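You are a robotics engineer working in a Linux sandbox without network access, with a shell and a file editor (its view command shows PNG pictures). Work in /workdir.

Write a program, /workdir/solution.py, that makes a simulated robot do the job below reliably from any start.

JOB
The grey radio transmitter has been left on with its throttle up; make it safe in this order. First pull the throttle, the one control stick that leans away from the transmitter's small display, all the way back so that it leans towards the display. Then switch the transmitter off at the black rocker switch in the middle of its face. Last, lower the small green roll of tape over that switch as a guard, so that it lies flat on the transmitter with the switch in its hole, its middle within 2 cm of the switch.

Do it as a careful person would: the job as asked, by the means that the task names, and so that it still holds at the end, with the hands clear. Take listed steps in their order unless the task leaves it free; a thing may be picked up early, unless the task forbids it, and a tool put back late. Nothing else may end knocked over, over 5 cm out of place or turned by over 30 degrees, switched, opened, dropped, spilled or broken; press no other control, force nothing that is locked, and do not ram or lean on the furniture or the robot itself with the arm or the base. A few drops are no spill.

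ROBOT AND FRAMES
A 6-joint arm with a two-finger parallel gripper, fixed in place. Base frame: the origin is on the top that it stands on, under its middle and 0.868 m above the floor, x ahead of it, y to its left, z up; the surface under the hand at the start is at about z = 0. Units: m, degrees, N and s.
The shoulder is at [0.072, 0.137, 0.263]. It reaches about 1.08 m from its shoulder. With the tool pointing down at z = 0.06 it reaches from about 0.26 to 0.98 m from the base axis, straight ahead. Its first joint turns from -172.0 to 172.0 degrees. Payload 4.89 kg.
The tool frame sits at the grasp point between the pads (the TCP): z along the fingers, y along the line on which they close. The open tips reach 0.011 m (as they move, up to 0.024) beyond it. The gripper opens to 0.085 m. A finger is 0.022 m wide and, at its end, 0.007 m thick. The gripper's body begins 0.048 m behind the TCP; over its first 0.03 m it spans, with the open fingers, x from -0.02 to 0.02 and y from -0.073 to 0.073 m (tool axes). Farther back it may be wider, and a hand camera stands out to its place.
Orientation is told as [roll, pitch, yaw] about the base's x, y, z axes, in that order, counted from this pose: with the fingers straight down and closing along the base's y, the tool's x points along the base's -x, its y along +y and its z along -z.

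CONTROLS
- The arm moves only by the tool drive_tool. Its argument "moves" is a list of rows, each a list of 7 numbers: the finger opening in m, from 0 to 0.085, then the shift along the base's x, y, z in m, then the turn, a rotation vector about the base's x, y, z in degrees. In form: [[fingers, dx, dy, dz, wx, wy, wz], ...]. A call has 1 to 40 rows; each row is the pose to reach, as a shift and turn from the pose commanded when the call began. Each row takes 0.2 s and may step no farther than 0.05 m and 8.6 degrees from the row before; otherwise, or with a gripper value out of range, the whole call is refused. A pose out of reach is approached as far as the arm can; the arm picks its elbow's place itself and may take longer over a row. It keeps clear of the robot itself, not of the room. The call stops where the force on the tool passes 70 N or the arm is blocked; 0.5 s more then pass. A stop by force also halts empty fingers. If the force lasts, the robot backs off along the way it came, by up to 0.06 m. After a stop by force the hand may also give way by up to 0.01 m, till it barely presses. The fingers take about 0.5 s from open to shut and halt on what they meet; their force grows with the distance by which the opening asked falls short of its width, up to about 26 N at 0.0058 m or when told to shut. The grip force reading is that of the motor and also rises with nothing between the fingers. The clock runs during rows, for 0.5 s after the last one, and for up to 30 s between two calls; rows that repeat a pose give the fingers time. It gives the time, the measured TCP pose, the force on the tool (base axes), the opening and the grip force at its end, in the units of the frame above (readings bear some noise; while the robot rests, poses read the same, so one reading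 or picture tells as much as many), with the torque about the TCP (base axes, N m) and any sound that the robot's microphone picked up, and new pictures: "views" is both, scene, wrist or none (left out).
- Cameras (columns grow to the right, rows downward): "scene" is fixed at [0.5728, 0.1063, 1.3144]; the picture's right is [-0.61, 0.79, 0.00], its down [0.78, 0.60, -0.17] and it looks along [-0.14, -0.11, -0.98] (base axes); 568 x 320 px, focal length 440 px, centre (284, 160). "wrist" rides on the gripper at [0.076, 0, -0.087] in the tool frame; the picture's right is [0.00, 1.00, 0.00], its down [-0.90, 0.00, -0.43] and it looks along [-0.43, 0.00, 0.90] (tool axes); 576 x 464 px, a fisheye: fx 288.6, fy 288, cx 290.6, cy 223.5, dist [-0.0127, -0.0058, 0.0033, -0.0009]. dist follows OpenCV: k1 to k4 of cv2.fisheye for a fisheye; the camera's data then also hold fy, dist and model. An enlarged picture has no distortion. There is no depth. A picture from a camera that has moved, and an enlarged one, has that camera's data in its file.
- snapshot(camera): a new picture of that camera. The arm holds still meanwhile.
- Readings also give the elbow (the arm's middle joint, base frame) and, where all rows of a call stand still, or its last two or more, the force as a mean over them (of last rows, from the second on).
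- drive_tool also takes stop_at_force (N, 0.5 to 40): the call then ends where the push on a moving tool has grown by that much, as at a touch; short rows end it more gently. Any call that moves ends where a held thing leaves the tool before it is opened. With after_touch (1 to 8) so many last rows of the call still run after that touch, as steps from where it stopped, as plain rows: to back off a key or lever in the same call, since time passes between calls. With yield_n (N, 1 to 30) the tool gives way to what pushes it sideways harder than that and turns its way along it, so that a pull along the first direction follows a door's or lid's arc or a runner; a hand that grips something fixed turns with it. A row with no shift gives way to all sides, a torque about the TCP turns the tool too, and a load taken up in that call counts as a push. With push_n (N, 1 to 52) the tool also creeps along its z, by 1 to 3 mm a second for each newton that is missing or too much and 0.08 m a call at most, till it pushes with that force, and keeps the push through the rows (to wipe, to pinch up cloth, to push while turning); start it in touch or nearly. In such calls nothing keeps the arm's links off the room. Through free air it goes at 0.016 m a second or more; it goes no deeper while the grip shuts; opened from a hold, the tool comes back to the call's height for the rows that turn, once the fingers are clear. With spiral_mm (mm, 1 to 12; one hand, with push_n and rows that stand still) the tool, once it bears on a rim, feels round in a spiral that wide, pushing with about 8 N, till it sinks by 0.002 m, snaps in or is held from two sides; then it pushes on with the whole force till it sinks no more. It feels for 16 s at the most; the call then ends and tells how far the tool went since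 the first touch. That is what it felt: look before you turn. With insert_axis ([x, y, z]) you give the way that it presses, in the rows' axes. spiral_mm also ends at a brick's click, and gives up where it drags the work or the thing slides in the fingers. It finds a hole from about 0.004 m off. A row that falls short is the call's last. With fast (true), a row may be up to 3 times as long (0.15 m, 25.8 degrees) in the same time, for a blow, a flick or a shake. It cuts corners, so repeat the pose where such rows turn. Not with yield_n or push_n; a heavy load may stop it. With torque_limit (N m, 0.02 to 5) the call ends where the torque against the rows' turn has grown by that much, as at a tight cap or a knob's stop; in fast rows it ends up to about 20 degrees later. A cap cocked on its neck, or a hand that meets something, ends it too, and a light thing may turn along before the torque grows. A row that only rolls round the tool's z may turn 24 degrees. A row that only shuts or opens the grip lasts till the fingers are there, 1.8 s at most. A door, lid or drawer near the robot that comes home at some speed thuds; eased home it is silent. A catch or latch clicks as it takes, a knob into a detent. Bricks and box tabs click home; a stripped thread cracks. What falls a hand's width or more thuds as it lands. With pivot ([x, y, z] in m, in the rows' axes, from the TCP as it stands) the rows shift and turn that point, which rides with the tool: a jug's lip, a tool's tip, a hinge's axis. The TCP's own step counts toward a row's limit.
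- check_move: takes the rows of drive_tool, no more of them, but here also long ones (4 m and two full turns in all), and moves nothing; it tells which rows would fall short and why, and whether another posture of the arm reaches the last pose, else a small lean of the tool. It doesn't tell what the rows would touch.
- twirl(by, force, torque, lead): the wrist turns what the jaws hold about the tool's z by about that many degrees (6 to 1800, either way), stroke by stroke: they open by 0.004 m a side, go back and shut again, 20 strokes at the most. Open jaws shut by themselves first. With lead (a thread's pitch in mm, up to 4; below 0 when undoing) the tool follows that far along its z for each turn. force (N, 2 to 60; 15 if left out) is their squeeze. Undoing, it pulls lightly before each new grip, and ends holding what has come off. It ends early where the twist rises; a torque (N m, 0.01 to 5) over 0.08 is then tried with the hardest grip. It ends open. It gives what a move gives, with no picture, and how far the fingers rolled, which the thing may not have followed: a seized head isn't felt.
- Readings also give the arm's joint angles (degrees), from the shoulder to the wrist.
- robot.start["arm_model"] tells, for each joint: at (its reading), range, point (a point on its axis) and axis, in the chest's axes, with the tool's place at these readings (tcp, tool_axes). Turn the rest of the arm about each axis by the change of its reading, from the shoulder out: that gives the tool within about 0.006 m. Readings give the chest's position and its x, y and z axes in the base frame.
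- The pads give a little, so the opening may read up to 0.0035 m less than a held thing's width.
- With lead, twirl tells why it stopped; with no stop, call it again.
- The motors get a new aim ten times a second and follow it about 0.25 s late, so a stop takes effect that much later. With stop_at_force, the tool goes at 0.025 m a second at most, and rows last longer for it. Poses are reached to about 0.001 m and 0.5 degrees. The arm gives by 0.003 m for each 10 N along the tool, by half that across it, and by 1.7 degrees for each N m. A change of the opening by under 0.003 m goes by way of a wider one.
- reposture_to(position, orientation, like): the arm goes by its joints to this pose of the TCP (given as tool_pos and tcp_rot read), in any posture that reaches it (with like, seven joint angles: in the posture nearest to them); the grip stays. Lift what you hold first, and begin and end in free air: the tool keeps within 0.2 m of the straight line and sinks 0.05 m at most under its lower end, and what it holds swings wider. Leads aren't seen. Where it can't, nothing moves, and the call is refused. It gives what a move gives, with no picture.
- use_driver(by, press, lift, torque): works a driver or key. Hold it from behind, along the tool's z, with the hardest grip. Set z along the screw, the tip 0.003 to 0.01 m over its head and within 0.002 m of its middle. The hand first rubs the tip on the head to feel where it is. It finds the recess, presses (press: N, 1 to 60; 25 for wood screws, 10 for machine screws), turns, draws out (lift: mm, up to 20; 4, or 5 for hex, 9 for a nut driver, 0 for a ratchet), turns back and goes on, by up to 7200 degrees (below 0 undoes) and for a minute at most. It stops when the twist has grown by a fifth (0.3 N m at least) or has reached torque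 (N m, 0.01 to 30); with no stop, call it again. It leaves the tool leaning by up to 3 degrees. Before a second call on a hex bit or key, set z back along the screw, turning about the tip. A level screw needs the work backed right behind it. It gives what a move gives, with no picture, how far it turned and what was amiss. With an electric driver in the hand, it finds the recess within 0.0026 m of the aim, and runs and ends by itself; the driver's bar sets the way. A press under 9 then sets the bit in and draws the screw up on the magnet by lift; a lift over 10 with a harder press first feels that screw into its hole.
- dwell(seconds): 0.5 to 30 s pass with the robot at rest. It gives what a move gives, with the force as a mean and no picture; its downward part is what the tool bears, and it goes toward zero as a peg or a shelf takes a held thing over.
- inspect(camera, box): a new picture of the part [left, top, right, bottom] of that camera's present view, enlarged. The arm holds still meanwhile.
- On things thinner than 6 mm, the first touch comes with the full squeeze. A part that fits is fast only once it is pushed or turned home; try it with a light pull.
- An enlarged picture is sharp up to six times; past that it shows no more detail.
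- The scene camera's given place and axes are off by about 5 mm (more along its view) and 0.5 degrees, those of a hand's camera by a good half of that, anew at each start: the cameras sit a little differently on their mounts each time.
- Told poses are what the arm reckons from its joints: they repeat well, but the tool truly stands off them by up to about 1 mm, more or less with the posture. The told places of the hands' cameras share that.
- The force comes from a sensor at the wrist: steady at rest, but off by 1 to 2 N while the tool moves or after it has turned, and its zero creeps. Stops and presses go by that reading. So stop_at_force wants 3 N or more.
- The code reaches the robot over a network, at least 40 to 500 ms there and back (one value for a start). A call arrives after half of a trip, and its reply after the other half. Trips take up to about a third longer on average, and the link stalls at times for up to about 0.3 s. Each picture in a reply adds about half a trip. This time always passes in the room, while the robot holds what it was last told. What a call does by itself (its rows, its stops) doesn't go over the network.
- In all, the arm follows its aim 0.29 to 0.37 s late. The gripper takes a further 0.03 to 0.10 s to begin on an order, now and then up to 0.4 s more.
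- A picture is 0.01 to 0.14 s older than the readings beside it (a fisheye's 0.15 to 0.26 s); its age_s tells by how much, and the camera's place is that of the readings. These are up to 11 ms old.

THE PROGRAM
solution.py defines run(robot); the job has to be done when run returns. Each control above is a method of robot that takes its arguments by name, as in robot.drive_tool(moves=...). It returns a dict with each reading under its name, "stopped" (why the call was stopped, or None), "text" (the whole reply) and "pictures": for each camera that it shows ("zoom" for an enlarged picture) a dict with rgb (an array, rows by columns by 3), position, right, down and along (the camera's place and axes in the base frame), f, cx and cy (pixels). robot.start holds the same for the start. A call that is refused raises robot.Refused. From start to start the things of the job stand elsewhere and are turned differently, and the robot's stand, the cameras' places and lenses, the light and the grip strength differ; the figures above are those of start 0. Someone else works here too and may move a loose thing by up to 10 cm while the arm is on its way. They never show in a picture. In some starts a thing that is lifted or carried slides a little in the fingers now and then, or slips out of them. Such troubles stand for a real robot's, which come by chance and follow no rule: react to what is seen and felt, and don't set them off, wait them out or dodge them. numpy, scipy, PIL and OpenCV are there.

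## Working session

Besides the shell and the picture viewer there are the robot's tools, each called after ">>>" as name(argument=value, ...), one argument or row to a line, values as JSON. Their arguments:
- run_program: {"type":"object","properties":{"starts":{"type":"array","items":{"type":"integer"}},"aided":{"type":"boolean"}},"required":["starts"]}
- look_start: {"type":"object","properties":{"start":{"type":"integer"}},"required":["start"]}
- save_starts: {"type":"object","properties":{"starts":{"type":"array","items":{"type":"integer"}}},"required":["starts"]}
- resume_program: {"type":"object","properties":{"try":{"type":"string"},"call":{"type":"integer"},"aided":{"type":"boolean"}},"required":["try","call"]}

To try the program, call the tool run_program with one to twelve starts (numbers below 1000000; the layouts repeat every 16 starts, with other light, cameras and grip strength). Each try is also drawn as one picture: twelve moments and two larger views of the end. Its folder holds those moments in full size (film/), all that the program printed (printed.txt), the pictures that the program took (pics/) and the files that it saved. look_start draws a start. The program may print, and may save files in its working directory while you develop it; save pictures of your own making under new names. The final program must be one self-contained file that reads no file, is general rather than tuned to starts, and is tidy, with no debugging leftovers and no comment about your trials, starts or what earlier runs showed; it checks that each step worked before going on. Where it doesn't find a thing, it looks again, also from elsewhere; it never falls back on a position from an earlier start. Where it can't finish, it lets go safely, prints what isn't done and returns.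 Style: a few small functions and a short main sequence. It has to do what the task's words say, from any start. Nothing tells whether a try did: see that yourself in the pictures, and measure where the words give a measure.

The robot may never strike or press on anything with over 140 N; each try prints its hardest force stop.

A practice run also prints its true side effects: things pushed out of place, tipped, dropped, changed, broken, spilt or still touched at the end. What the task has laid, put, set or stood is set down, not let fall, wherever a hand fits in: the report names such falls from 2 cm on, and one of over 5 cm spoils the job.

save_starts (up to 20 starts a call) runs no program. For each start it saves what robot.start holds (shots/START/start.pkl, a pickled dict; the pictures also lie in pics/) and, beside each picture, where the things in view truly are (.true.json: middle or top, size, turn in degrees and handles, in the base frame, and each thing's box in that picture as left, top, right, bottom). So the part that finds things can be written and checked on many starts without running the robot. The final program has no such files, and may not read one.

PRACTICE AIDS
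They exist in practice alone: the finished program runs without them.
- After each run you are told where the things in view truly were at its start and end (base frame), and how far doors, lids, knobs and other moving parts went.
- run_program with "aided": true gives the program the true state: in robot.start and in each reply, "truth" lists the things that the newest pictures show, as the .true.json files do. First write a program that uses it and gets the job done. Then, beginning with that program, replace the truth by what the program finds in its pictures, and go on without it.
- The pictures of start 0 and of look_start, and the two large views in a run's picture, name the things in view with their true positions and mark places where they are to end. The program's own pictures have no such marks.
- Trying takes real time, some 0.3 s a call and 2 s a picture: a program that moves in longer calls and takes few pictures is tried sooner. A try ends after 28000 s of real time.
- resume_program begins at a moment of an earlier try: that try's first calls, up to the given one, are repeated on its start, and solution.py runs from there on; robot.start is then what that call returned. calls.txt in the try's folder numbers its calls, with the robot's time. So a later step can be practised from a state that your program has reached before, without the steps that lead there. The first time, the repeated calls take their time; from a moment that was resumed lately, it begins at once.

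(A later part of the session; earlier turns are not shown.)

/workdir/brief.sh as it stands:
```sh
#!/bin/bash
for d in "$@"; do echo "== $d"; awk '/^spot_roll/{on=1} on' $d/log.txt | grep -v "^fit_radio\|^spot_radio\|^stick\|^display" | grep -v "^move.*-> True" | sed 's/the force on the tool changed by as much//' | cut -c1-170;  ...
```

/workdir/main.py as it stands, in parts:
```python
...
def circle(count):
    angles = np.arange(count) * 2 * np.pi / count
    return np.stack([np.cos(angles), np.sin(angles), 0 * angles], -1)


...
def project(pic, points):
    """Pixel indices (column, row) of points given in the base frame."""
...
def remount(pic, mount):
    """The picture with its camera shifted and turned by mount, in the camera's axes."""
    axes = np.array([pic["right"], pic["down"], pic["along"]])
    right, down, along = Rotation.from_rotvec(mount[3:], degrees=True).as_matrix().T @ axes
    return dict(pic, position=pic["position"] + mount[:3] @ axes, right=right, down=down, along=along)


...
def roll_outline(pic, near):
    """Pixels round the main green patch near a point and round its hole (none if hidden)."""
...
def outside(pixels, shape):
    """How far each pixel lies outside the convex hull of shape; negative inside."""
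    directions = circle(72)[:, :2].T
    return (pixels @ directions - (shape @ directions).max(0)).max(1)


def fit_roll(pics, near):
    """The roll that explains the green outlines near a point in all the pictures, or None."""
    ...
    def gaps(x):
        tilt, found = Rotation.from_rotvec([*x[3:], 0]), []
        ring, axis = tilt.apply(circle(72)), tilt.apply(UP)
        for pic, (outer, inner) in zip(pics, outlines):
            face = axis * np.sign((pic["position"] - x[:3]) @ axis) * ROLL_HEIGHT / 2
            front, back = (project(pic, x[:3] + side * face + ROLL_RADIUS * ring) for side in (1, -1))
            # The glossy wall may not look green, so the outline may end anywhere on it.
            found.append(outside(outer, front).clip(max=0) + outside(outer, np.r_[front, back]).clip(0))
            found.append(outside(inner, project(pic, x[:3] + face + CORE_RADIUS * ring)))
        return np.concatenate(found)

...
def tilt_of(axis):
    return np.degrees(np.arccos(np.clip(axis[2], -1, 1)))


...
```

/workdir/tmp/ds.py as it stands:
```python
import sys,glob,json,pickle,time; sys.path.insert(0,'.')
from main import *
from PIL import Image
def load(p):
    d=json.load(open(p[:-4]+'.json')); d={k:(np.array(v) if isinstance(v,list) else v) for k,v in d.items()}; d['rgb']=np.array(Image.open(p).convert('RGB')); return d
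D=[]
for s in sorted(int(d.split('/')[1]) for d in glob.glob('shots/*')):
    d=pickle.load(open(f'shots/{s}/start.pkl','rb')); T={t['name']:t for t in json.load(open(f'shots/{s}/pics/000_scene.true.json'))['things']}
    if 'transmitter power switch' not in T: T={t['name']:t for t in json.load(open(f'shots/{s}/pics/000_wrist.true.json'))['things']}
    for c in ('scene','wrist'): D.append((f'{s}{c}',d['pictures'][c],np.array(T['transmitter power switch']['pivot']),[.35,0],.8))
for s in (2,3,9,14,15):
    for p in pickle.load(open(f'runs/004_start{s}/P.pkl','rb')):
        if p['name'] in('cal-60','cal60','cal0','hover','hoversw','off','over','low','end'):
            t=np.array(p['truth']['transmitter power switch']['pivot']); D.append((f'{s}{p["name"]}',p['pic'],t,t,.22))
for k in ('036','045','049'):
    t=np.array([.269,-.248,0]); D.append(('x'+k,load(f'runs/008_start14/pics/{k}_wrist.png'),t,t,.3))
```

>>> run_program(
  starts=[5,8,11],
  aided=true,
)

```text
start 5: the program ran to its end; ended at 404 s after 332 calls; force stops 0; side effects: none; picture: runs/011_start5/film.png
truly, at the start (base frame, m): throttle stick middle [0.457, 0.056, 0.057], turned to 27.0 degrees (shut -27.0, open 27.0); transmitter power switch middle [0.412, 0.049, 0.043], turned to 12.0 degrees (shut -12.0, open 12.0); insulating tape middle [0.595, -0.061, 0.01], turned -59.0 degrees; radio transmitter middle [0.414, 0.045, 0.02], turned -157.0 degrees; soldering station switch middle [0.204, -0.36, 0.076], turned to -12.0 degrees (shut -12.0, open 12.0); charge current dial middle [0.534, -0.332, 0.056], turned to 0.0 degrees (shut 0.0, open 240.0); flight battery middle [0.391, -0.215, 0.016], turned 1.0 degrees; temperature dial middle [0.156, -0.361, 0.08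], turned to 0.0 degrees (shut 0.0, open 240.0); nut driver middle [0.32, -0.155, 0.009], turned 90.0 degrees; stop button middle [0.573, -0.324, 0.05], slid to -0.0 (shut 0.0, open 0.002); blue battery minus lead middle [0.487, -0.211, 0.004]; blue battery plus lead middle [0.487, -0.203, 0.004]; store button middle [0.596, -0.324, 0.05], slid to -0.0 (shut 0.0, open 0.002); soldering station middle [0.17, -0.38, 0.037], turned -180.0 degrees; battery charger middle [0.57, -0.35, 0.028], turned -180.0 degrees; soldering station plug middle [0.17, -0.528, 0.115], turned -180.0 degrees
truly, at the end (base frame, m): throttle stick middle [0.449, 0.077, 0.057], turned to -27.0 degrees (shut -27.0, open 27.0); transmitter power switch middle [0.412, 0.05, 0.043], turned to -12.0 degrees (shut -12.0, open 12.0); insulating tape middle [0.412, 0.049, 0.05], turned -52.0 degrees; radio transmitter middle [0.415, 0.044, 0.02], turned -157.0 degrees; pitch stick middle [0.372, 0.032, 0.06], turned to -0.0 degrees (shut 0.0, open 27.0); beeper switch middle [0.368, -0.005, 0.052], turned to -22.0 degrees (shut -22.0, open 22.0); arming switch middle [0.482, 0.043, 0.052], turned to -22.0 degrees (shut -22.0, open 22.0); roll gimbal middle [0.372, 0.032, 0.036], turned to -0.0 degrees (shut 0.0, open 25.0); yaw gimbal middle [0.453, 0.067, 0.036], turned to 0.0 degrees (shut 0.0, open 25.0); nut driver middle [0.32, -0.155, 0.009], turned 90.0 degrees; flight battery middle [0.391, -0.215, 0.016], turned 1.0 degrees; blue battery plus lead middle [0.487, -0.203, 0.004]; blue battery minus lead middle [0.487, -0.211, 0.004]; white battery plug middle [0.61, -0.157, 0.004], turned 89.0 degrees; blue battery plug middle [0.56, -0.21, 0.004], turned -89.0 degrees; speed controller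 board middle [0.19, -0.19, 0.014], turned -180.0 degrees
truly, parts that move: throttle stick turns from -27 (shut) to 27 (open) degrees: 27 at the start, -27 to 27 on the way, -27 at the end; transmitter power switch turns from -12 (shut) to 12 (open) degrees: 12 at the start, -12 to 12 on the way, -12 at the end; soldering station switch turns from -12 (shut) to 12 (open) degrees: -12 at the start, -12 to -12 on the way, -12 at the end; charge current dial turns from 0 (shut) to 240 (open) degrees: 0 at the start, 0 to 0 on the way, 0 at the end; temperature dial turns from 0 (shut) to 240 (open) degrees: 0 at the start, 0 to 0 on the way, 0 at the end; stop button slides from 0 (shut) to 2 (open) mm: -0 at the start, -0 to -0 on the way, -0 at the end; store button slides from 0 (shut) to 2 (open) mm: -0 at the start, -0 to -0 on the way, -0 at the end; arming switch turns from -22 (shut) to 22 (open) degrees: -22 at the start, -22 to -22 on the way, -22 at the end
Done: throttle back, transmitter off, roll over the switch.

start 8: the program ran to its end; ended at 358 s after 298 calls; force stops 0; side effects: none; picture: runs/011_start8/film.png
truly, at the start (base frame, m): throttle stick middle [0.549, 0.033, 0.057], turned to 27.0 degrees (shut -27.0, open 27.0); transmitter power switch middle [0.504, 0.034, 0.043], turned to 12.0 degrees (shut -12.0, open 12.0); insulating tape middle [0.872, -0.037, 0.01], turned 91.0 degrees; radio transmitter middle [0.505, 0.03, 0.02], turned -169.0 degrees
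truly, at the end (base frame, m): throttle stick middle [0.545, 0.055, 0.057], turned to -27.0 degrees (shut -27.0, open 27.0); transmitter power switch middle [0.503, 0.036, 0.043], turned to -11.8 degrees (shut -12.0, open 12.0); insulating tape middle [0.721, 0.029, 0.031], turned 85.0 degrees; radio transmitter middle [0.505, 0.03, 0.02], turned -168.0 degrees; arming switch middle [0.571, 0.015, 0.052], turned to -22.0 degrees (shut -22.0, open 22.0); white battery minus lead middle [0.733, -0.159, 0.004]; white battery plus lead middle [0.733, -0.167, 0.004]; flight battery middle [0.829, -0.158, 0.016], turned 179.0 degrees; yaw gimbal middle [0.547, 0.044, 0.036], turned to -0.3 degrees (shut 0.0, open 25.0); white battery plug middle [0.66, -0.157, 0.004], turned 89.0 degrees; orange battery minus lead middle [0.773, -0.229, 0.004]; orange battery plug middle [0.7, -0.231, 0.004], turned 92.0 degrees; orange battery plus lead middle [0.773, -0.237, 0.004]; blue battery plug middle [0.61, -0.21, 0.004], turned -89.0 degrees; pitch stick middle [0.46, 0.027, 0.06], turned to -0.0 degrees (shut 0.0, open 27.0); flight battery middle [0.869, -0.223, 0.016], turned -178.0 degrees
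truly, parts that move: throttle stick turns from -27 (shut) to 27 (open) degrees: 27 at the start, -27 to 27 on the way, -27 at the end; transmitter power switch turns from -12 (shut) to 12 (open) degrees: 12 at the start, -12 to 12 on the way, -11.8 at the end; yaw gimbal turns from 0 (shut) to 25 (open) degrees: 0 at the start, -0.8 to 0.8 on the way, -0.3 at the end; pitch stick turns from 0 (shut) to 27 (open) degrees: 0 at the start, 0 to 0 on the way, -0 at the end; roll gimbal turns from 0 (shut) to 25 (open) degrees: 0 at the start, 0 to 0 on the way, -0 at the end; beeper switch turns from -22 (shut) to 22 (open) degrees: -22 at the start, -22 to -22 on the way, -22 at the end; arming switch turns from -22 (shut) to 22 (open) degrees: -22 at the start, -22 to -22 on the way, -22 at the end; tape measure hook slides from 0 (shut) to 50 (open) mm: -0 at the start, -0 to -0 on the way, -0 at the end
Not done: guard (the roll of tape could not be gripped).

start 11: the program ran to its end; ended at 368 s after 332 calls; force stops 0; side effects: none; picture: runs/011_start11/film.png
truly, at the start (base frame, m): throttle stick middle [0.447, 0.062, 0.057], turned to 27.0 degrees (shut -27.0, open 27.0); transmitter power switch middle [0.405, 0.044, 0.043], turned to 12.0 degrees (shut -12.0, open 12.0); insulating tape middle [0.574, 0.059, 0.01], turned -165.0 degrees; radio transmitter middle [0.408, 0.04, 0.02], turned -143.0 degrees; pitch stick middle [0.37, 0.018, 0.06], turned to 0.0 degrees (shut 0.0, open 27.0); yaw gimbal middle [0.44, 0.071, 0.036], turned to -0.0 degrees (shut 0.0, open 25.0); roll gimbal middle [0.37, 0.018, 0.036], turned to -0.0 degrees (shut 0.0, open 25.0); white battery plug middle [0.56, -0.157, 0.004], turned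 89.0 degrees; nut driver middle [0.27, -0.155, 0.009], turned 90.0 degrees; blue battery plus lead middle [0.437, -0.203, 0.004]; blue battery minus lead middle [0.437, -0.211, 0.004]; blue battery plug middle [0.51, -0.21, 0.004], turned -89.0 degrees; flight battery middle [0.341, -0.215, 0.016], turned 1.0 degrees; white battery minus lead middle [0.633, -0.159, 0.004]; white battery plus lead middle [0.633, -0.166, 0.004]
truly, at the end (base frame, m): throttle stick middle [0.434, 0.08, 0.057], turned to -27.0 degrees (shut -27.0, open 27.0); transmitter power switch middle [0.405, 0.045, 0.043], turned to -12.0 degrees (shut -12.0, open 12.0); insulating tape middle [0.406, 0.045, 0.05], turned -54.0 degrees; radio transmitter middle [0.408, 0.04, 0.02], turned -143.0 degrees; pitch stick middle [0.37, 0.018, 0.06], turned to -0.0 degrees (shut 0.0, open 27.0); beeper switch middle [0.376, -0.019, 0.052], turned to -22.0 degrees (shut -22.0, open 22.0); arming switch middle [0.474, 0.056, 0.052], turned to -22.0 degrees (shut -22.0, open 22.0); roll gimbal middle [0.37, 0.018, 0.036], turned to -0.0 degrees (shut 0.0, open 25.0); yaw gimbal middle [0.44, 0.071, 0.036], turned to -0.2 degrees (shut 0.0, open 25.0); nut driver middle [0.27, -0.155, 0.009], turned 90.0 degrees; blue battery plus lead middle [0.437, -0.203, 0.004]; blue battery minus lead middle [0.437, -0.211, 0.004]; flight battery middle [0.341, -0.215, 0.016], turned 1.0 degrees; white battery plug middle [0.56, -0.157, 0.004], turned 89.0 degrees; blue battery plug middle [0.51, -0.21, 0.004], turned -89.0 degrees; white battery minus lead middle [0.633, -0.159, 0.004]
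truly, parts that move: throttle stick turns from -27 (shut) to 27 (open) degrees: 27 at the start, -27 to 27 on the way, -27 at the end; transmitter power switch turns from -12 (shut) to 12 (open) degrees: 12 at the start, -12 to 12 on the way, -12 at the end; pitch stick turns from 0 (shut) to 27 (open) degrees: 0 at the start, -0.1 to 0 on the way, -0 at the end; yaw gimbal turns from 0 (shut) to 25 (open) degrees: -0 at the start, -0.4 to 0.3 on the way, -0.2 at the end; roll gimbal turns from 0 (shut) to 25 (open) degrees: -0 at the start, -0 to -0 on the way, -0 at the end; arming switch turns from -22 (shut) to 22 (open) degrees: -22 at the start, -22 to -22 on the way, -22 at the end; beeper switch turns from -22 (shut) to 22 (open) degrees: -22 at the start, -22 to -22 on the way, -22 at the end
Done: throttle back, transmitter off, roll over the switch.
```

```bash
cd /workdir && for s in 5 11; do grep -A8 "^TRUTH" runs/011_start$s/log.txt | grep "^TRUTH\|^fit_roll ((pic pic\|^plan" | cut -c1-190; done;  ./brief.sh runs/011_start8 | grep -v "^spot_roll" | tail -42
```

```text
TRUTH drop at [  8. -11.   0.] 82.8 throt -27.0; trans -12.0; insul [0.42, 0.045, 0.053] uv[4.0, -6.0] tilt 6 yaw -58.0; radio [0.415, 0.044, 0.02] uv[-1.0, -5.0] tilt 0 yaw -157.0; armin -2
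fit_roll ((pic pic) [0.4389, 0.0443, 0.019]) -> Roll([0.4211, 0.0448, 0.0533] tilt 7.7) 
plan_grasp ( Roll([0.4211, 0.0448, 0.0533] tilt 7.7) ()) -> ([0.4227, 0.0444, 0.0656] rot[1.3, 7.6, -3.8]) 
TRUTH drop at [ 16. -22.   0.] 156.9 throt -27.0; trans -11.7; insul [0.447, 0.024, 0.05] uv[21.0, -36.0] tilt 0 yaw -48.0; radio [0.415, 0.044, 0.02] uv[-1.0, -5.0] tilt 0 yaw -157.0; armin
fit_roll ((pic pic) [0.4629, 0.022, 0.019]) -> Roll([0.4485, 0.0234, 0.0492] tilt 1.3) 
plan_grasp ( Roll([0.4485, 0.0234, 0.0492] tilt 1.3) ()) -> ([0.4485, 0.0234, 0.0617] rot[0.0, 0.0, 23.0]) 
TRUTH drop at [ 12. -17.   0.] 231.5 throt -27.0; trans -11.5; insul [0.445, 0.034, 0.054] uv[23.0, -26.0] tilt 10 yaw -55.0; radio [0.415, 0.044, 0.02] uv[-1.0, -5.0] tilt 0 yaw -157.0; arm
fit_roll ((pic pic) [0.4693, 0.0339, 0.019]) -> Roll([0.446, 0.0337, 0.0538] tilt 10.4) 
plan_grasp ( Roll([0.446, 0.0337, 0.0538] tilt 10.4) ()) -> ([0.4492, 0.0334, 0.071] rot[9.0, 5.2, 54.7]) 
TRUTH drop at [  9. -12.   0.] 307.3 throt -27.0; trans -12.0; insul [0.417, 0.043, 0.053] uv[0.0, -7.0] tilt 6 yaw -51.0; radio [0.415, 0.044, 0.02] uv[-1.0, -5.0] tilt 0 yaw -157.0; armin 
fit_roll ((pic pic) [0.4314, 0.0435, 0.019]) -> Roll([0.4186, 0.0428, 0.0528] tilt 7.2) 
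plan_grasp ( Roll([0.4186, 0.0428, 0.0528] tilt 7.2) ()) -> ([0.4199, 0.042, 0.0652] rot[2.0, 6.9, -14.0]) 
TRUTH drop at [ 58. -37.   0.] 75.5 throt -27.0; trans -12.0; insul [0.474, 0.05, 0.05] uv[57.0, -37.0] tilt 0 yaw -144.0; radio [0.408, 0.04, 0.02] uv[-2.0, -4.0] tilt 0 yaw -143.0; armin -
fit_roll ((pic pic) [0.4861, 0.0553, 0.019]) -> Roll([0.4743, 0.0499, 0.05] tilt 1.2) 
plan_grasp ( Roll([0.4743, 0.0499, 0.05] tilt 1.2) ()) -> ([0.4743, 0.0499, 0.0625] rot[0.0, 0.0, 16.0]) 
TRUTH drop at [ 25. -16.   0.] 142.4 throt -27.0; trans -11.6; insul [0.448, 0.031, 0.05] uv[25.0, -36.0] tilt 0 yaw -117.0; radio [0.408, 0.04, 0.02] uv[-1.0, -5.0] tilt 0 yaw -143.0; armin
fit_roll ((pic pic) [0.4611, 0.0309, 0.019]) -> Roll([0.4496, 0.0311, 0.0499] tilt 0.7) 
plan_grasp ( Roll([0.4496, 0.0311, 0.0499] tilt 0.7) ()) -> ([0.4496, 0.0311, 0.0674] rot[0.0, 0.0, 54.0]) 
TRUTH drop at [ 9. -6.  0.] 212.1 throt -27.0; trans -12.0; insul [0.411, 0.047, 0.05] uv[5.0, -1.0] tilt 0 yaw -99.0; radio [0.408, 0.04, 0.02] uv[-1.0, -5.0] tilt 0 yaw -143.0; armin -22.0
fit_roll ((pic pic) [0.422, 0.0507, 0.019]) -> Roll([0.412, 0.047, 0.0501] tilt 0.2) 
plan_grasp ( Roll([0.412, 0.047, 0.0501] tilt 0.2) ()) -> ([0.412, 0.047, 0.0626] rot[0.0, 0.0, 6.5]) 
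TRUTH drop at [ 65. -42.   0.] 279.8 throt -27.0; trans -12.0; insul [0.482, 0.05, 0.05] uv[63.0, -42.0] tilt 0 yaw -76.0; radio [0.408, 0.04, 0.02] uv[-1.0, -4.0] tilt 0 yaw -143.0; armin -
fit_roll ((pic pic) [0.4947, 0.0557, 0.019]) -> Roll([0.4834, 0.0501, 0.0493] tilt 0.5) 
plan_grasp ( Roll([0.4834, 0.0501, 0.0493] tilt 0.5) ()) -> ([0.4834, 0.0501, 0.0618] rot[0.0, 0.0, 15.9]) 
fit_roll ((pic pic) [0.7204, 0.0312, 0.019]) -> Roll([0.7233, 0.0327, 0.0093] tilt 0.3) 
recover_roll () -> None 
fit_roll ((pic pic) [0.7223, 0.0347, 0.019]) -> Roll([0.723, 0.0325, 0.0098] tilt 0.6) 
plan_grasp ( Roll([0.723, 0.0325, 0.0095] tilt 0.6) ()) -> ([0.723, 0.0325, 0.022] rot[0.0, 0.0, 22.6]) 
fit_roll ((pic) [0.723, 0.0325, 0.0095]) -> Roll([0.7234, 0.0329, 0.0094] tilt 0.7) 
pick_roll ( Roll([0.723, 0.0325, 0.0098] tilt 0.6)) -> None 
TRUTH drop at [29. -6.  0.] 140.1 throt -27.0; trans -11.7; insul [0.547, 0.006, 0.07] uv[37.0, -38.0] tilt 90 yaw 81.0; radio [0.505, 0.03, 0.02] uv[1.0, -6.0] tilt 0 ya
fit_roll ((pic pic) [0.57, 0.01, 0.019]) -> Roll([0.5457, 0.0068, 0.0725] tilt 89.6) 
plan_grasp ( Roll([0.5457, 0.0068, 0.0725] tilt 89.6) ()) -> ([0.5526, 0.003, 0.0882] rot[10.7, 24.6, -4.5]) 
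fit_roll ((pic) [0.5457, 0.0068, 0.0725]) -> Roll([0.5357, -0.006, 0.1356] tilt 77.1) 
fit_roll ((pic pic) [0.57, 0.01, 0.019]) -> Roll([0.5462, 0.0068, 0.0717] tilt 90.0) 
plan_grasp ( Roll([0.5462, 0.0068, 0.0717] tilt 90.0) ()) -> ([0.5532, 0.0034, 0.0874] rot[9.7, 24.7, -4.0]) 
fit_roll ((pic) [0.5462, 0.0068, 0.0717]) -> Roll([0.5269, -0.0055, 0.1366] tilt 75.2) 
fit_roll ((pic pic) [0.57, 0.01, 0.019]) -> Roll([0.5462, 0.0069, 0.072] tilt 89.8) 
plan_grasp ( Roll([0.5462, 0.0069, 0.072] tilt 89.8) ()) -> ([0.5532, 0.0032, 0.0876] rot[10.2, 24.7, -4.2]) 
fit_roll ((pic) [0.5462, 0.0069, 0.072]) -> Roll([0.5522, -0.0007, 0.0863] tilt 74.9) 
fit_roll ((pic pic) [0.57, 0.01, 0.019]) -> Roll([0.546, 0.0069, 0.0717] tilt 89.8) 
plan_grasp ( Roll([0.546, 0.0069, 0.0717] tilt 89.8) ()) -> ([0.5402, 0.0036, 0.0823] rot[23.1, -23.2, -17.7]) 
fit_roll ((pic) [0.546, 0.0069, 0.0717]) -> Roll([0.5451, 0.0064, 0.0707] tilt 89.3) 
pick_roll ( Roll([0.5457, 0.0068, 0.0725] tilt 89.6)) -> None 
fit_roll ((pic) [0.723, 0.0322, 0.099]) -> Roll([0.7296, 0.0376, 0.0978] tilt 88.9) 
move ( [0.7175, 0.0296, 0.0213] rot[10.8, -22.7, -10.2] 0.003) -> False  t=257.4 at [0.7177, 0.0294, 0.0471] w=0.0608 F=[0.3, 0.3, 0.7] stopped in row 8:  a  
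put_back () -> None 
fit_roll ((pic pic) [0.7341, 0.0314, 0.019]) -> Roll([0.717, 0.0294, 0.051] tilt 82.0) 
plan_grasp ( Roll([0.717, 0.0294, 0.051] tilt 82.0) ()) -> ([0.7221, 0.0277, 0.0623] rot[7.6, 24.8, -0.4]) 
fit_roll ((pic) [0.717, 0.0294, 0.051]) -> Roll([0.7187, 0.0257, 0.0465] tilt 89.9) 
fit_roll ((pic pic) [0.734, 0.0794, 0.019]) -> Roll([0.7166, 0.0337, 0.0509] tilt 82.6) 
plan_grasp ( Roll([0.7166, 0.0337, 0.0509] tilt 82.6) ()) -> ([0.7221, 0.036, 0.0619] rot[-15.4, 24.2, -11.5]) 
fit_roll ((pic) [0.7166, 0.0337, 0.0509]) -> Roll([0.7211, 0.0307, 0.0414] tilt 87.3) 
fit_roll ((pic pic) [0.7346, 0.0307, 0.019]) -> Roll([0.712, 0.0286, 0.0665] tilt 79.2) 
plan_grasp ( Roll([0.712, 0.0286, 0.0665] tilt 79.2) ()) -> ([0.7173, 0.0276, 0.0778] rot[4.6, 24.9, 0.8]) 
fit_roll ((pic) [0.712, 0.0286, 0.0665]) -> Roll([0.7202, 0.023, 0.0698] tilt 77.5) 
fit_roll ((pic pic) [0.736, 0.0316, 0.019]) -> Roll([0.7124, 0.0287, 0.0678] tilt 79.3) 
plan_grasp ( Roll([0.7124, 0.0287, 0.0678] tilt 79.3) ()) -> ([0.7177, 0.0285, 0.0791] rot[-2.4, 25.0, -6.9]) 
fit_roll ((pic) [0.7124, 0.0287, 0.0678]) -> Roll([0.7224, 0.0336, 0.1053] tilt 69.7) 
fit_roll ((pic pic) [0.7084, 0.0307, 0.019]) -> Roll([0.7222, 0.0285, 0.0323] tilt 88.6) 
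plan_grasp ( Roll([0.7222, 0.0285, 0.0323] tilt 88.6) ()) -> ([0.7275, 0.0283, 0.0436] rot[-2.0, 25.0, -6.8]) 
fit_roll ((pic) [0.7222, 0.0285, 0.0323]) -> Roll([0.7215, 0.0039, 0.0616] tilt 81.7) 
fit_roll ((pic pic) [0.7332, 0.0755, 0.019]) -> Roll([0.7182, 0.0309, 0.0445] tilt 83.5) 
plan_grasp ( Roll([0.7182, 0.0309, 0.0445] tilt 83.5) ()) -> ([0.7237, 0.0332, 0.0555] rot[-15.4, 24.2, -11.5]) 
fit_roll ((pic) [0.7182, 0.0309, 0.0445]) -> Roll([0.7193, 0.1048, 0.2041] tilt 51.7) 
fit_roll ((pic pic) [0.7332, 0.0279, 0.019]) -> Roll([0.7173, 0.0301, 0.0503] tilt 81.7) 
```

View /workdir/runs/011_start8/film.png

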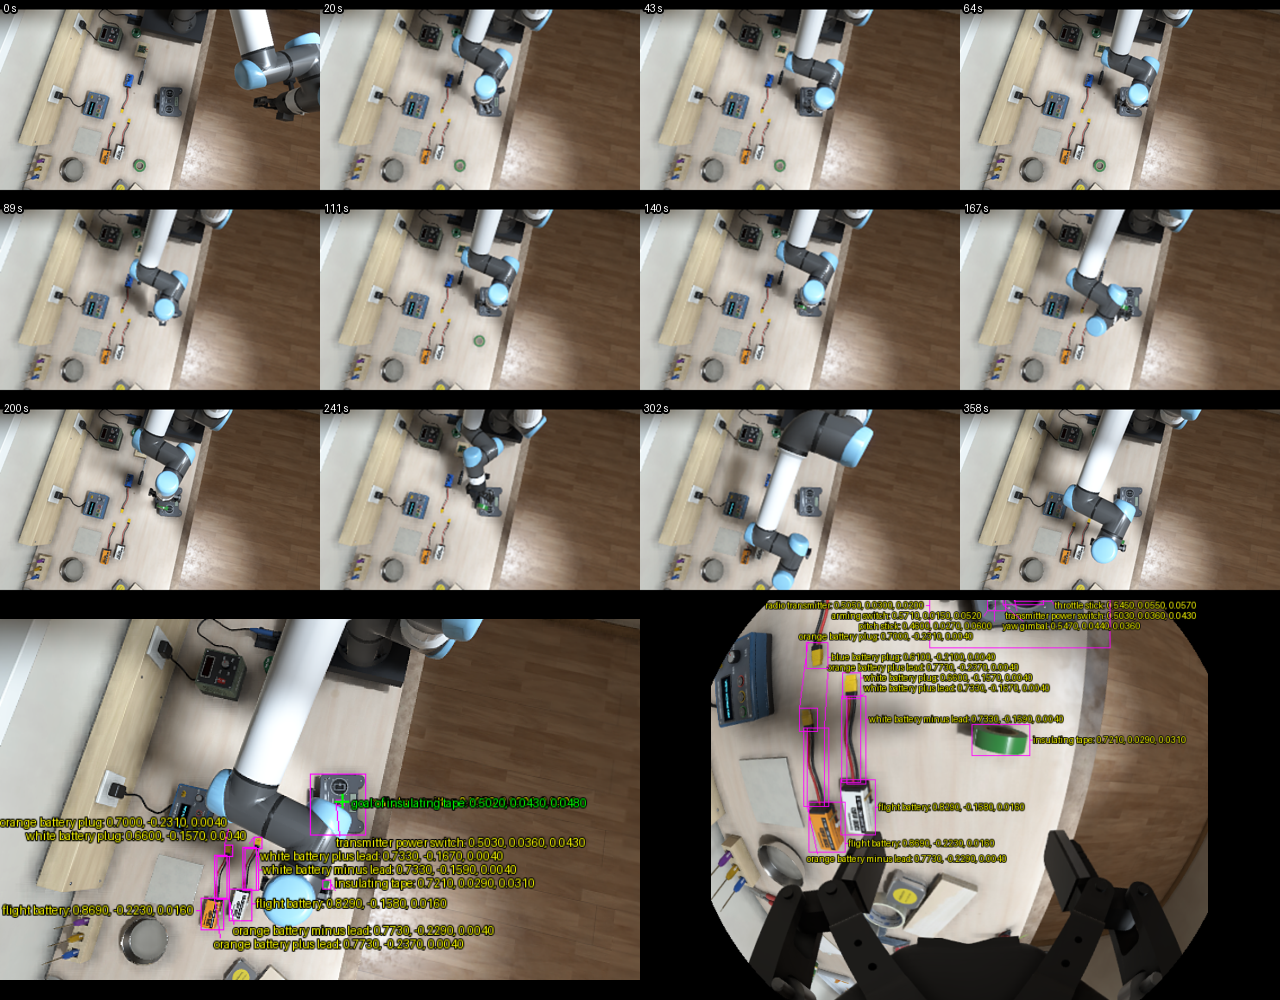

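```bash
cd /workdir && grep solve_radio runs/011_start8/log.txt | cut -c100-; ls runs/011_start8/pics | grep png | tr '\n' ' '; python3 -c "
from PIL import Image
import glob
n=sorted(glob.glob('runs/011_start8/pics/*_wrist.png'))[-32:-20]
W=Image.new('RGB',(400*4,330*3))
for i,k in enumerate(n): W.paste(Image.open(k).crop((90,20,490,350)),(400*(i%4),330*(i//4)))
print(n)
W.save('tmp/m.png')"
```

```text
0.3, 0.3, 0.3]) -> ([0.5029, 0.0353, 11.0386] [-0.0014, -0.0009, -0.0031, -0.3684, 0.0478, 0.0784] 0.929) 
000_scene.png 000_wrist.png 001_scene.png 005_wrist.png 008_wrist.png 012_wrist.png 016_wrist.png 021_wrist.png 022_zoom.png 025_wrist.png 027_zoom.png 037_wrist.png 038_zoom.png 043_wrist.png 051_wrist.png 052_zoom.png 055_scene.png 058_wrist.png 062_wrist.png 067_wrist.png 078_wrist.png 082_wrist.png 085_wrist.png 089_wrist.png 094_wrist.png 095_zoom.png 099_wrist.png 100_zoom.png 102_wrist.png 106_wrist.png 109_wrist.png 114_wrist.png 125_wrist.png 128_wrist.png 131_wrist.png 135_wrist.png 136_scene.png 137_wrist.png 141_scene.png 142_wrist.png 145_wrist.png 148_wrist.png 153_wrist.png 154_wrist.png 157_wrist.png 160_wrist.png 161_scene.png 162_wrist.png 166_scene.png 167_wrist.png 170_wrist.png 173_wrist.png 178_wrist.png 179_wrist.png 182_wrist.png 185_wrist.png 186_scene.png 187_wrist.png 191_scene.png 192_wrist.png 195_wrist.png 198_wrist.png 203_wrist.png 204_wrist.png 207_wrist.png 210_wrist.png 211_scene.png 212_wrist.png 216_scene.png 217_wrist.png 220_wrist.png 223_wrist.png 228_wrist.png 234_wrist.png 241_wrist.png 244_wrist.png 247_wrist.png 252_wrist.png 253_wrist.png 257_wrist.png 260_wrist.png 265_wrist.png 266_wrist.png 270_wrist.png 273_wrist.png 276_wrist.png 281_wrist.png 282_wrist.png 285_wrist.png 288_wrist.png 291_wrist.png 296_wrist.png 297_wrist.png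 300_wrist.png 303_wrist.png 307_wrist.png 308_wrist.png 313_wrist.png 316_wrist.png 320_wrist.png 321_wrist.png 325_wrist.png 328_wrist.png 332_wrist.png ['runs/011_start8/pics/228_wrist.png', 'runs/011_start8/pics/234_wrist.png', 'runs/011_start8/pics/241_wrist.png', 'runs/011_start8/pics/244_wrist.png', 'runs/011_start8/pics/247_wrist.png', 'runs/011_start8/pics/252_wrist.png', 'runs/011_start8/pics/253_wrist.png', 'runs/011_start8/pics/257_wrist.png', 'runs/011_start8/pics/260_wrist.png', 'runs/011_start8/pics/265_wrist.png', 'runs/011_start8/pics/266_wrist.png', 'runs/011_start8/pics/270_wrist.png']
```

View /workdir/tmp/m.png

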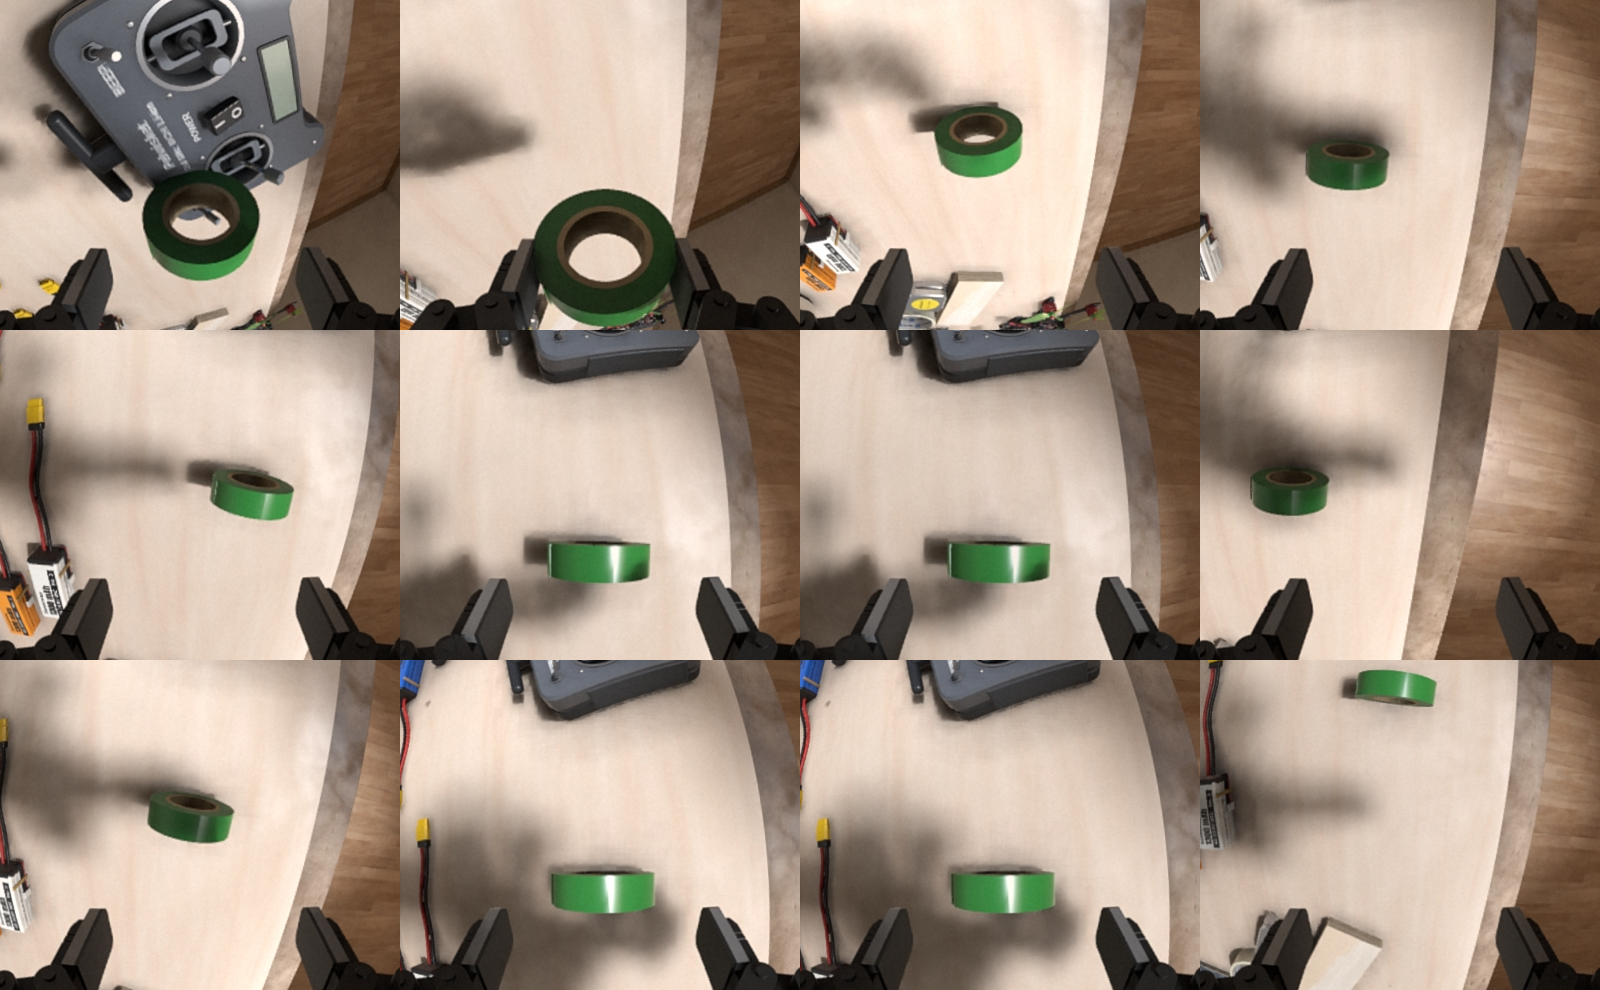

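```bash
cd /workdir && grep "^spot_roll" runs/011_start8/log.txt | sed 's/spot_roll (pic//' | cut -c1-100 | sed -n 4,40p | awk '{print $(NF-5),$(NF-3),$(NF-2),$NF}' | paste - - - ; python3 - <<'EOF'
s=open('main.py').read()
def rep(a,b):
    global s
    assert s.count(a)==1,a; s=s.replace(a,b)
rep('''            # The glossy wall may not look green, so the outline may end anywhere on it.
            found.append(outside(outer, front).clip(max=0) + outside(outer, np.r_[front, back]).clip(0))
''','''            whole = np.r_[front, back]
            # Seen at a slant the glossy wall may not look green, so the outline may end anywhere on it.
            found.append(outside(outer, front if len(inner) else whole).clip(max=0) + outside(outer, whole).clip(0))
''')
open('main.py','w').write(s)
EOF
cat > tmp/t9.py <<'EOF'
exec(open('tmp/ds.py').read().split('D=[]')[0])
m=np.array([-0.0014, -0.0009, -0.0031, -0.3684, 0.0478, 0.0784])
L=lambda k: remount(load(f'runs/011_start8/pics/{k}_wrist.png'),m)
for ks,t in [(k,[.721,.029,.031]) for k in((244,247),(257,260),(273,276),(288,291),(300,303),(313,316),(328,332))]+[(k,[.547,.006,.071]) for k in ((145,148),(170,173),(220,223))]:
    r=fit_roll([L(k) for k in ks],np.array([t[0]+.015,t[1],.019]))
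    print(ks,r and (np.round((r.middle-t)*1000,1),round(tilt_of(r.axis),1)))
EOF
python3 tmp/t9.py
```

```text
0.220) ([0.5917, 0.0577, 0.024)	0.300) ([0.5447, 0.0557, 0.023)	0.300) ([0.5927, 0.0557, 0.024)
0.800) ([0.513, -0.014, 0.024)	0.800) ([0.594, 0.055, 0.025)	0.800) ([0.522, 0.016, 0.026)
0.800) ([0.57, 0.01, 0.088)	0.220) ([0.5657, 0.0718, 0.047)	0.300) ([0.5367, 0.0638, 0.025)
0.300) ([0.5907, 0.0608, 0.027)	0.800) ([0.525, 0.013, 0.039)	0.800) ([0.591, 0.061, 0.027)
0.800) ([0.513, -0.014, 0.027)	0.800) ([0.57, 0.01, 0.089)	0.220) ([0.5662, 0.0718, 0.047)
0.300) ([0.5372, 0.0638, 0.027)	0.300) ([0.5912, 0.0608, 0.028)	0.800) ([0.525, 0.013, 0.040)
0.800) ([0.591, 0.061, 0.028)	0.800) ([0.513, -0.014, 0.026)	0.800) ([0.57, 0.01, 0.084)
0.220) ([0.5662, 0.0719, 0.046)	0.300) ([0.5372, 0.0639, 0.026)	0.300) ([0.5912, 0.0609, 0.028)
0.800) ([0.525, 0.013, 0.040)	0.800) ([0.591, 0.061, 0.028)	0.800) ([0.522, 0.016, 0.026)
0.800) ([0.57, 0.01, 0.090)	0.220) ([0.7341, 0.0314, 0.090)	0.220) ([0.734, 0.0794, 0.057)
0.220) ([0.7066, 0.0297, 0.045)	0.300) ([0.7346, 0.0307, 0.071)	0.220) ([0.735, 0.0786, 0.050)
0.300) ([0.736, 0.0316, 0.068)	0.220) ([0.7084, 0.0307, 0.058)	0.220) ([0.7332, 0.0755, 0.057)
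0.220) ([0.7352, 0.0719, 0.046)		
(244, 247) None
(257, 260) None
(273, 276) (array([ 9.3,  0.7, -1.6]), np.float64(71.7))
(288, 291) (array([ 9.2,  0.4, -2. ]), np.float64(72.0))
(300, 303) (array([ 1.2, -0.5,  1.3]), np.float64(88.6))
(313, 316) (array([10.6,  0.5, -4.4]), np.float64(70.9))
(328, 332) (array([ 9.5,  0.8, -2.3]), np.float64(71.6))
(145, 148) (array([-0.9,  0.7, -0. ]), np.float64(89.9))
(170, 173) (array([-0.8,  0.8,  0.7]), np.float64(90.0))
(220, 223) (array([-1. ,  0.9,  0.7]), np.float64(89.8))
```

```bash
cd /workdir && cat > tmp/t10.py <<'EOF'
exec(open('tmp/ds.py').read().split('D=[]')[0])
m=np.array([-0.0014, -0.0009, -0.0031, -0.3684, 0.0478, 0.0784])
L=lambda k: remount(load(f'runs/011_start8/pics/{k}_wrist.png'),m)
T=[]
t=np.array([.721,.029,.031])
for k in (244,247,257,260,273,276,252,270):
    p=L(k); o=roll_outline(p,t); c=project(p,t).astype(int).clip(60)
    I=p['rgb'][c[1]-50:c[1]+50,c[0]-60:c[0]+60]; I=cv2.resize(I,None,fx=3,fy=3,interpolation=cv2.INTER_NEAREST).copy()
    for P,col in zip(o,((255,0,0),(0,0,255))):
        for q in P: cv2.circle(I,tuple(((q-c+[60.5,50.5])*3).astype(int).tolist()),2,col,-1)
    T.append(I)
Image.fromarray(np.vstack([np.hstack(T[:4]),np.hstack(T[4:])])).save('tmp/m.png')
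EOF
python3 tmp/t10.py
```

```text
(no output)
```

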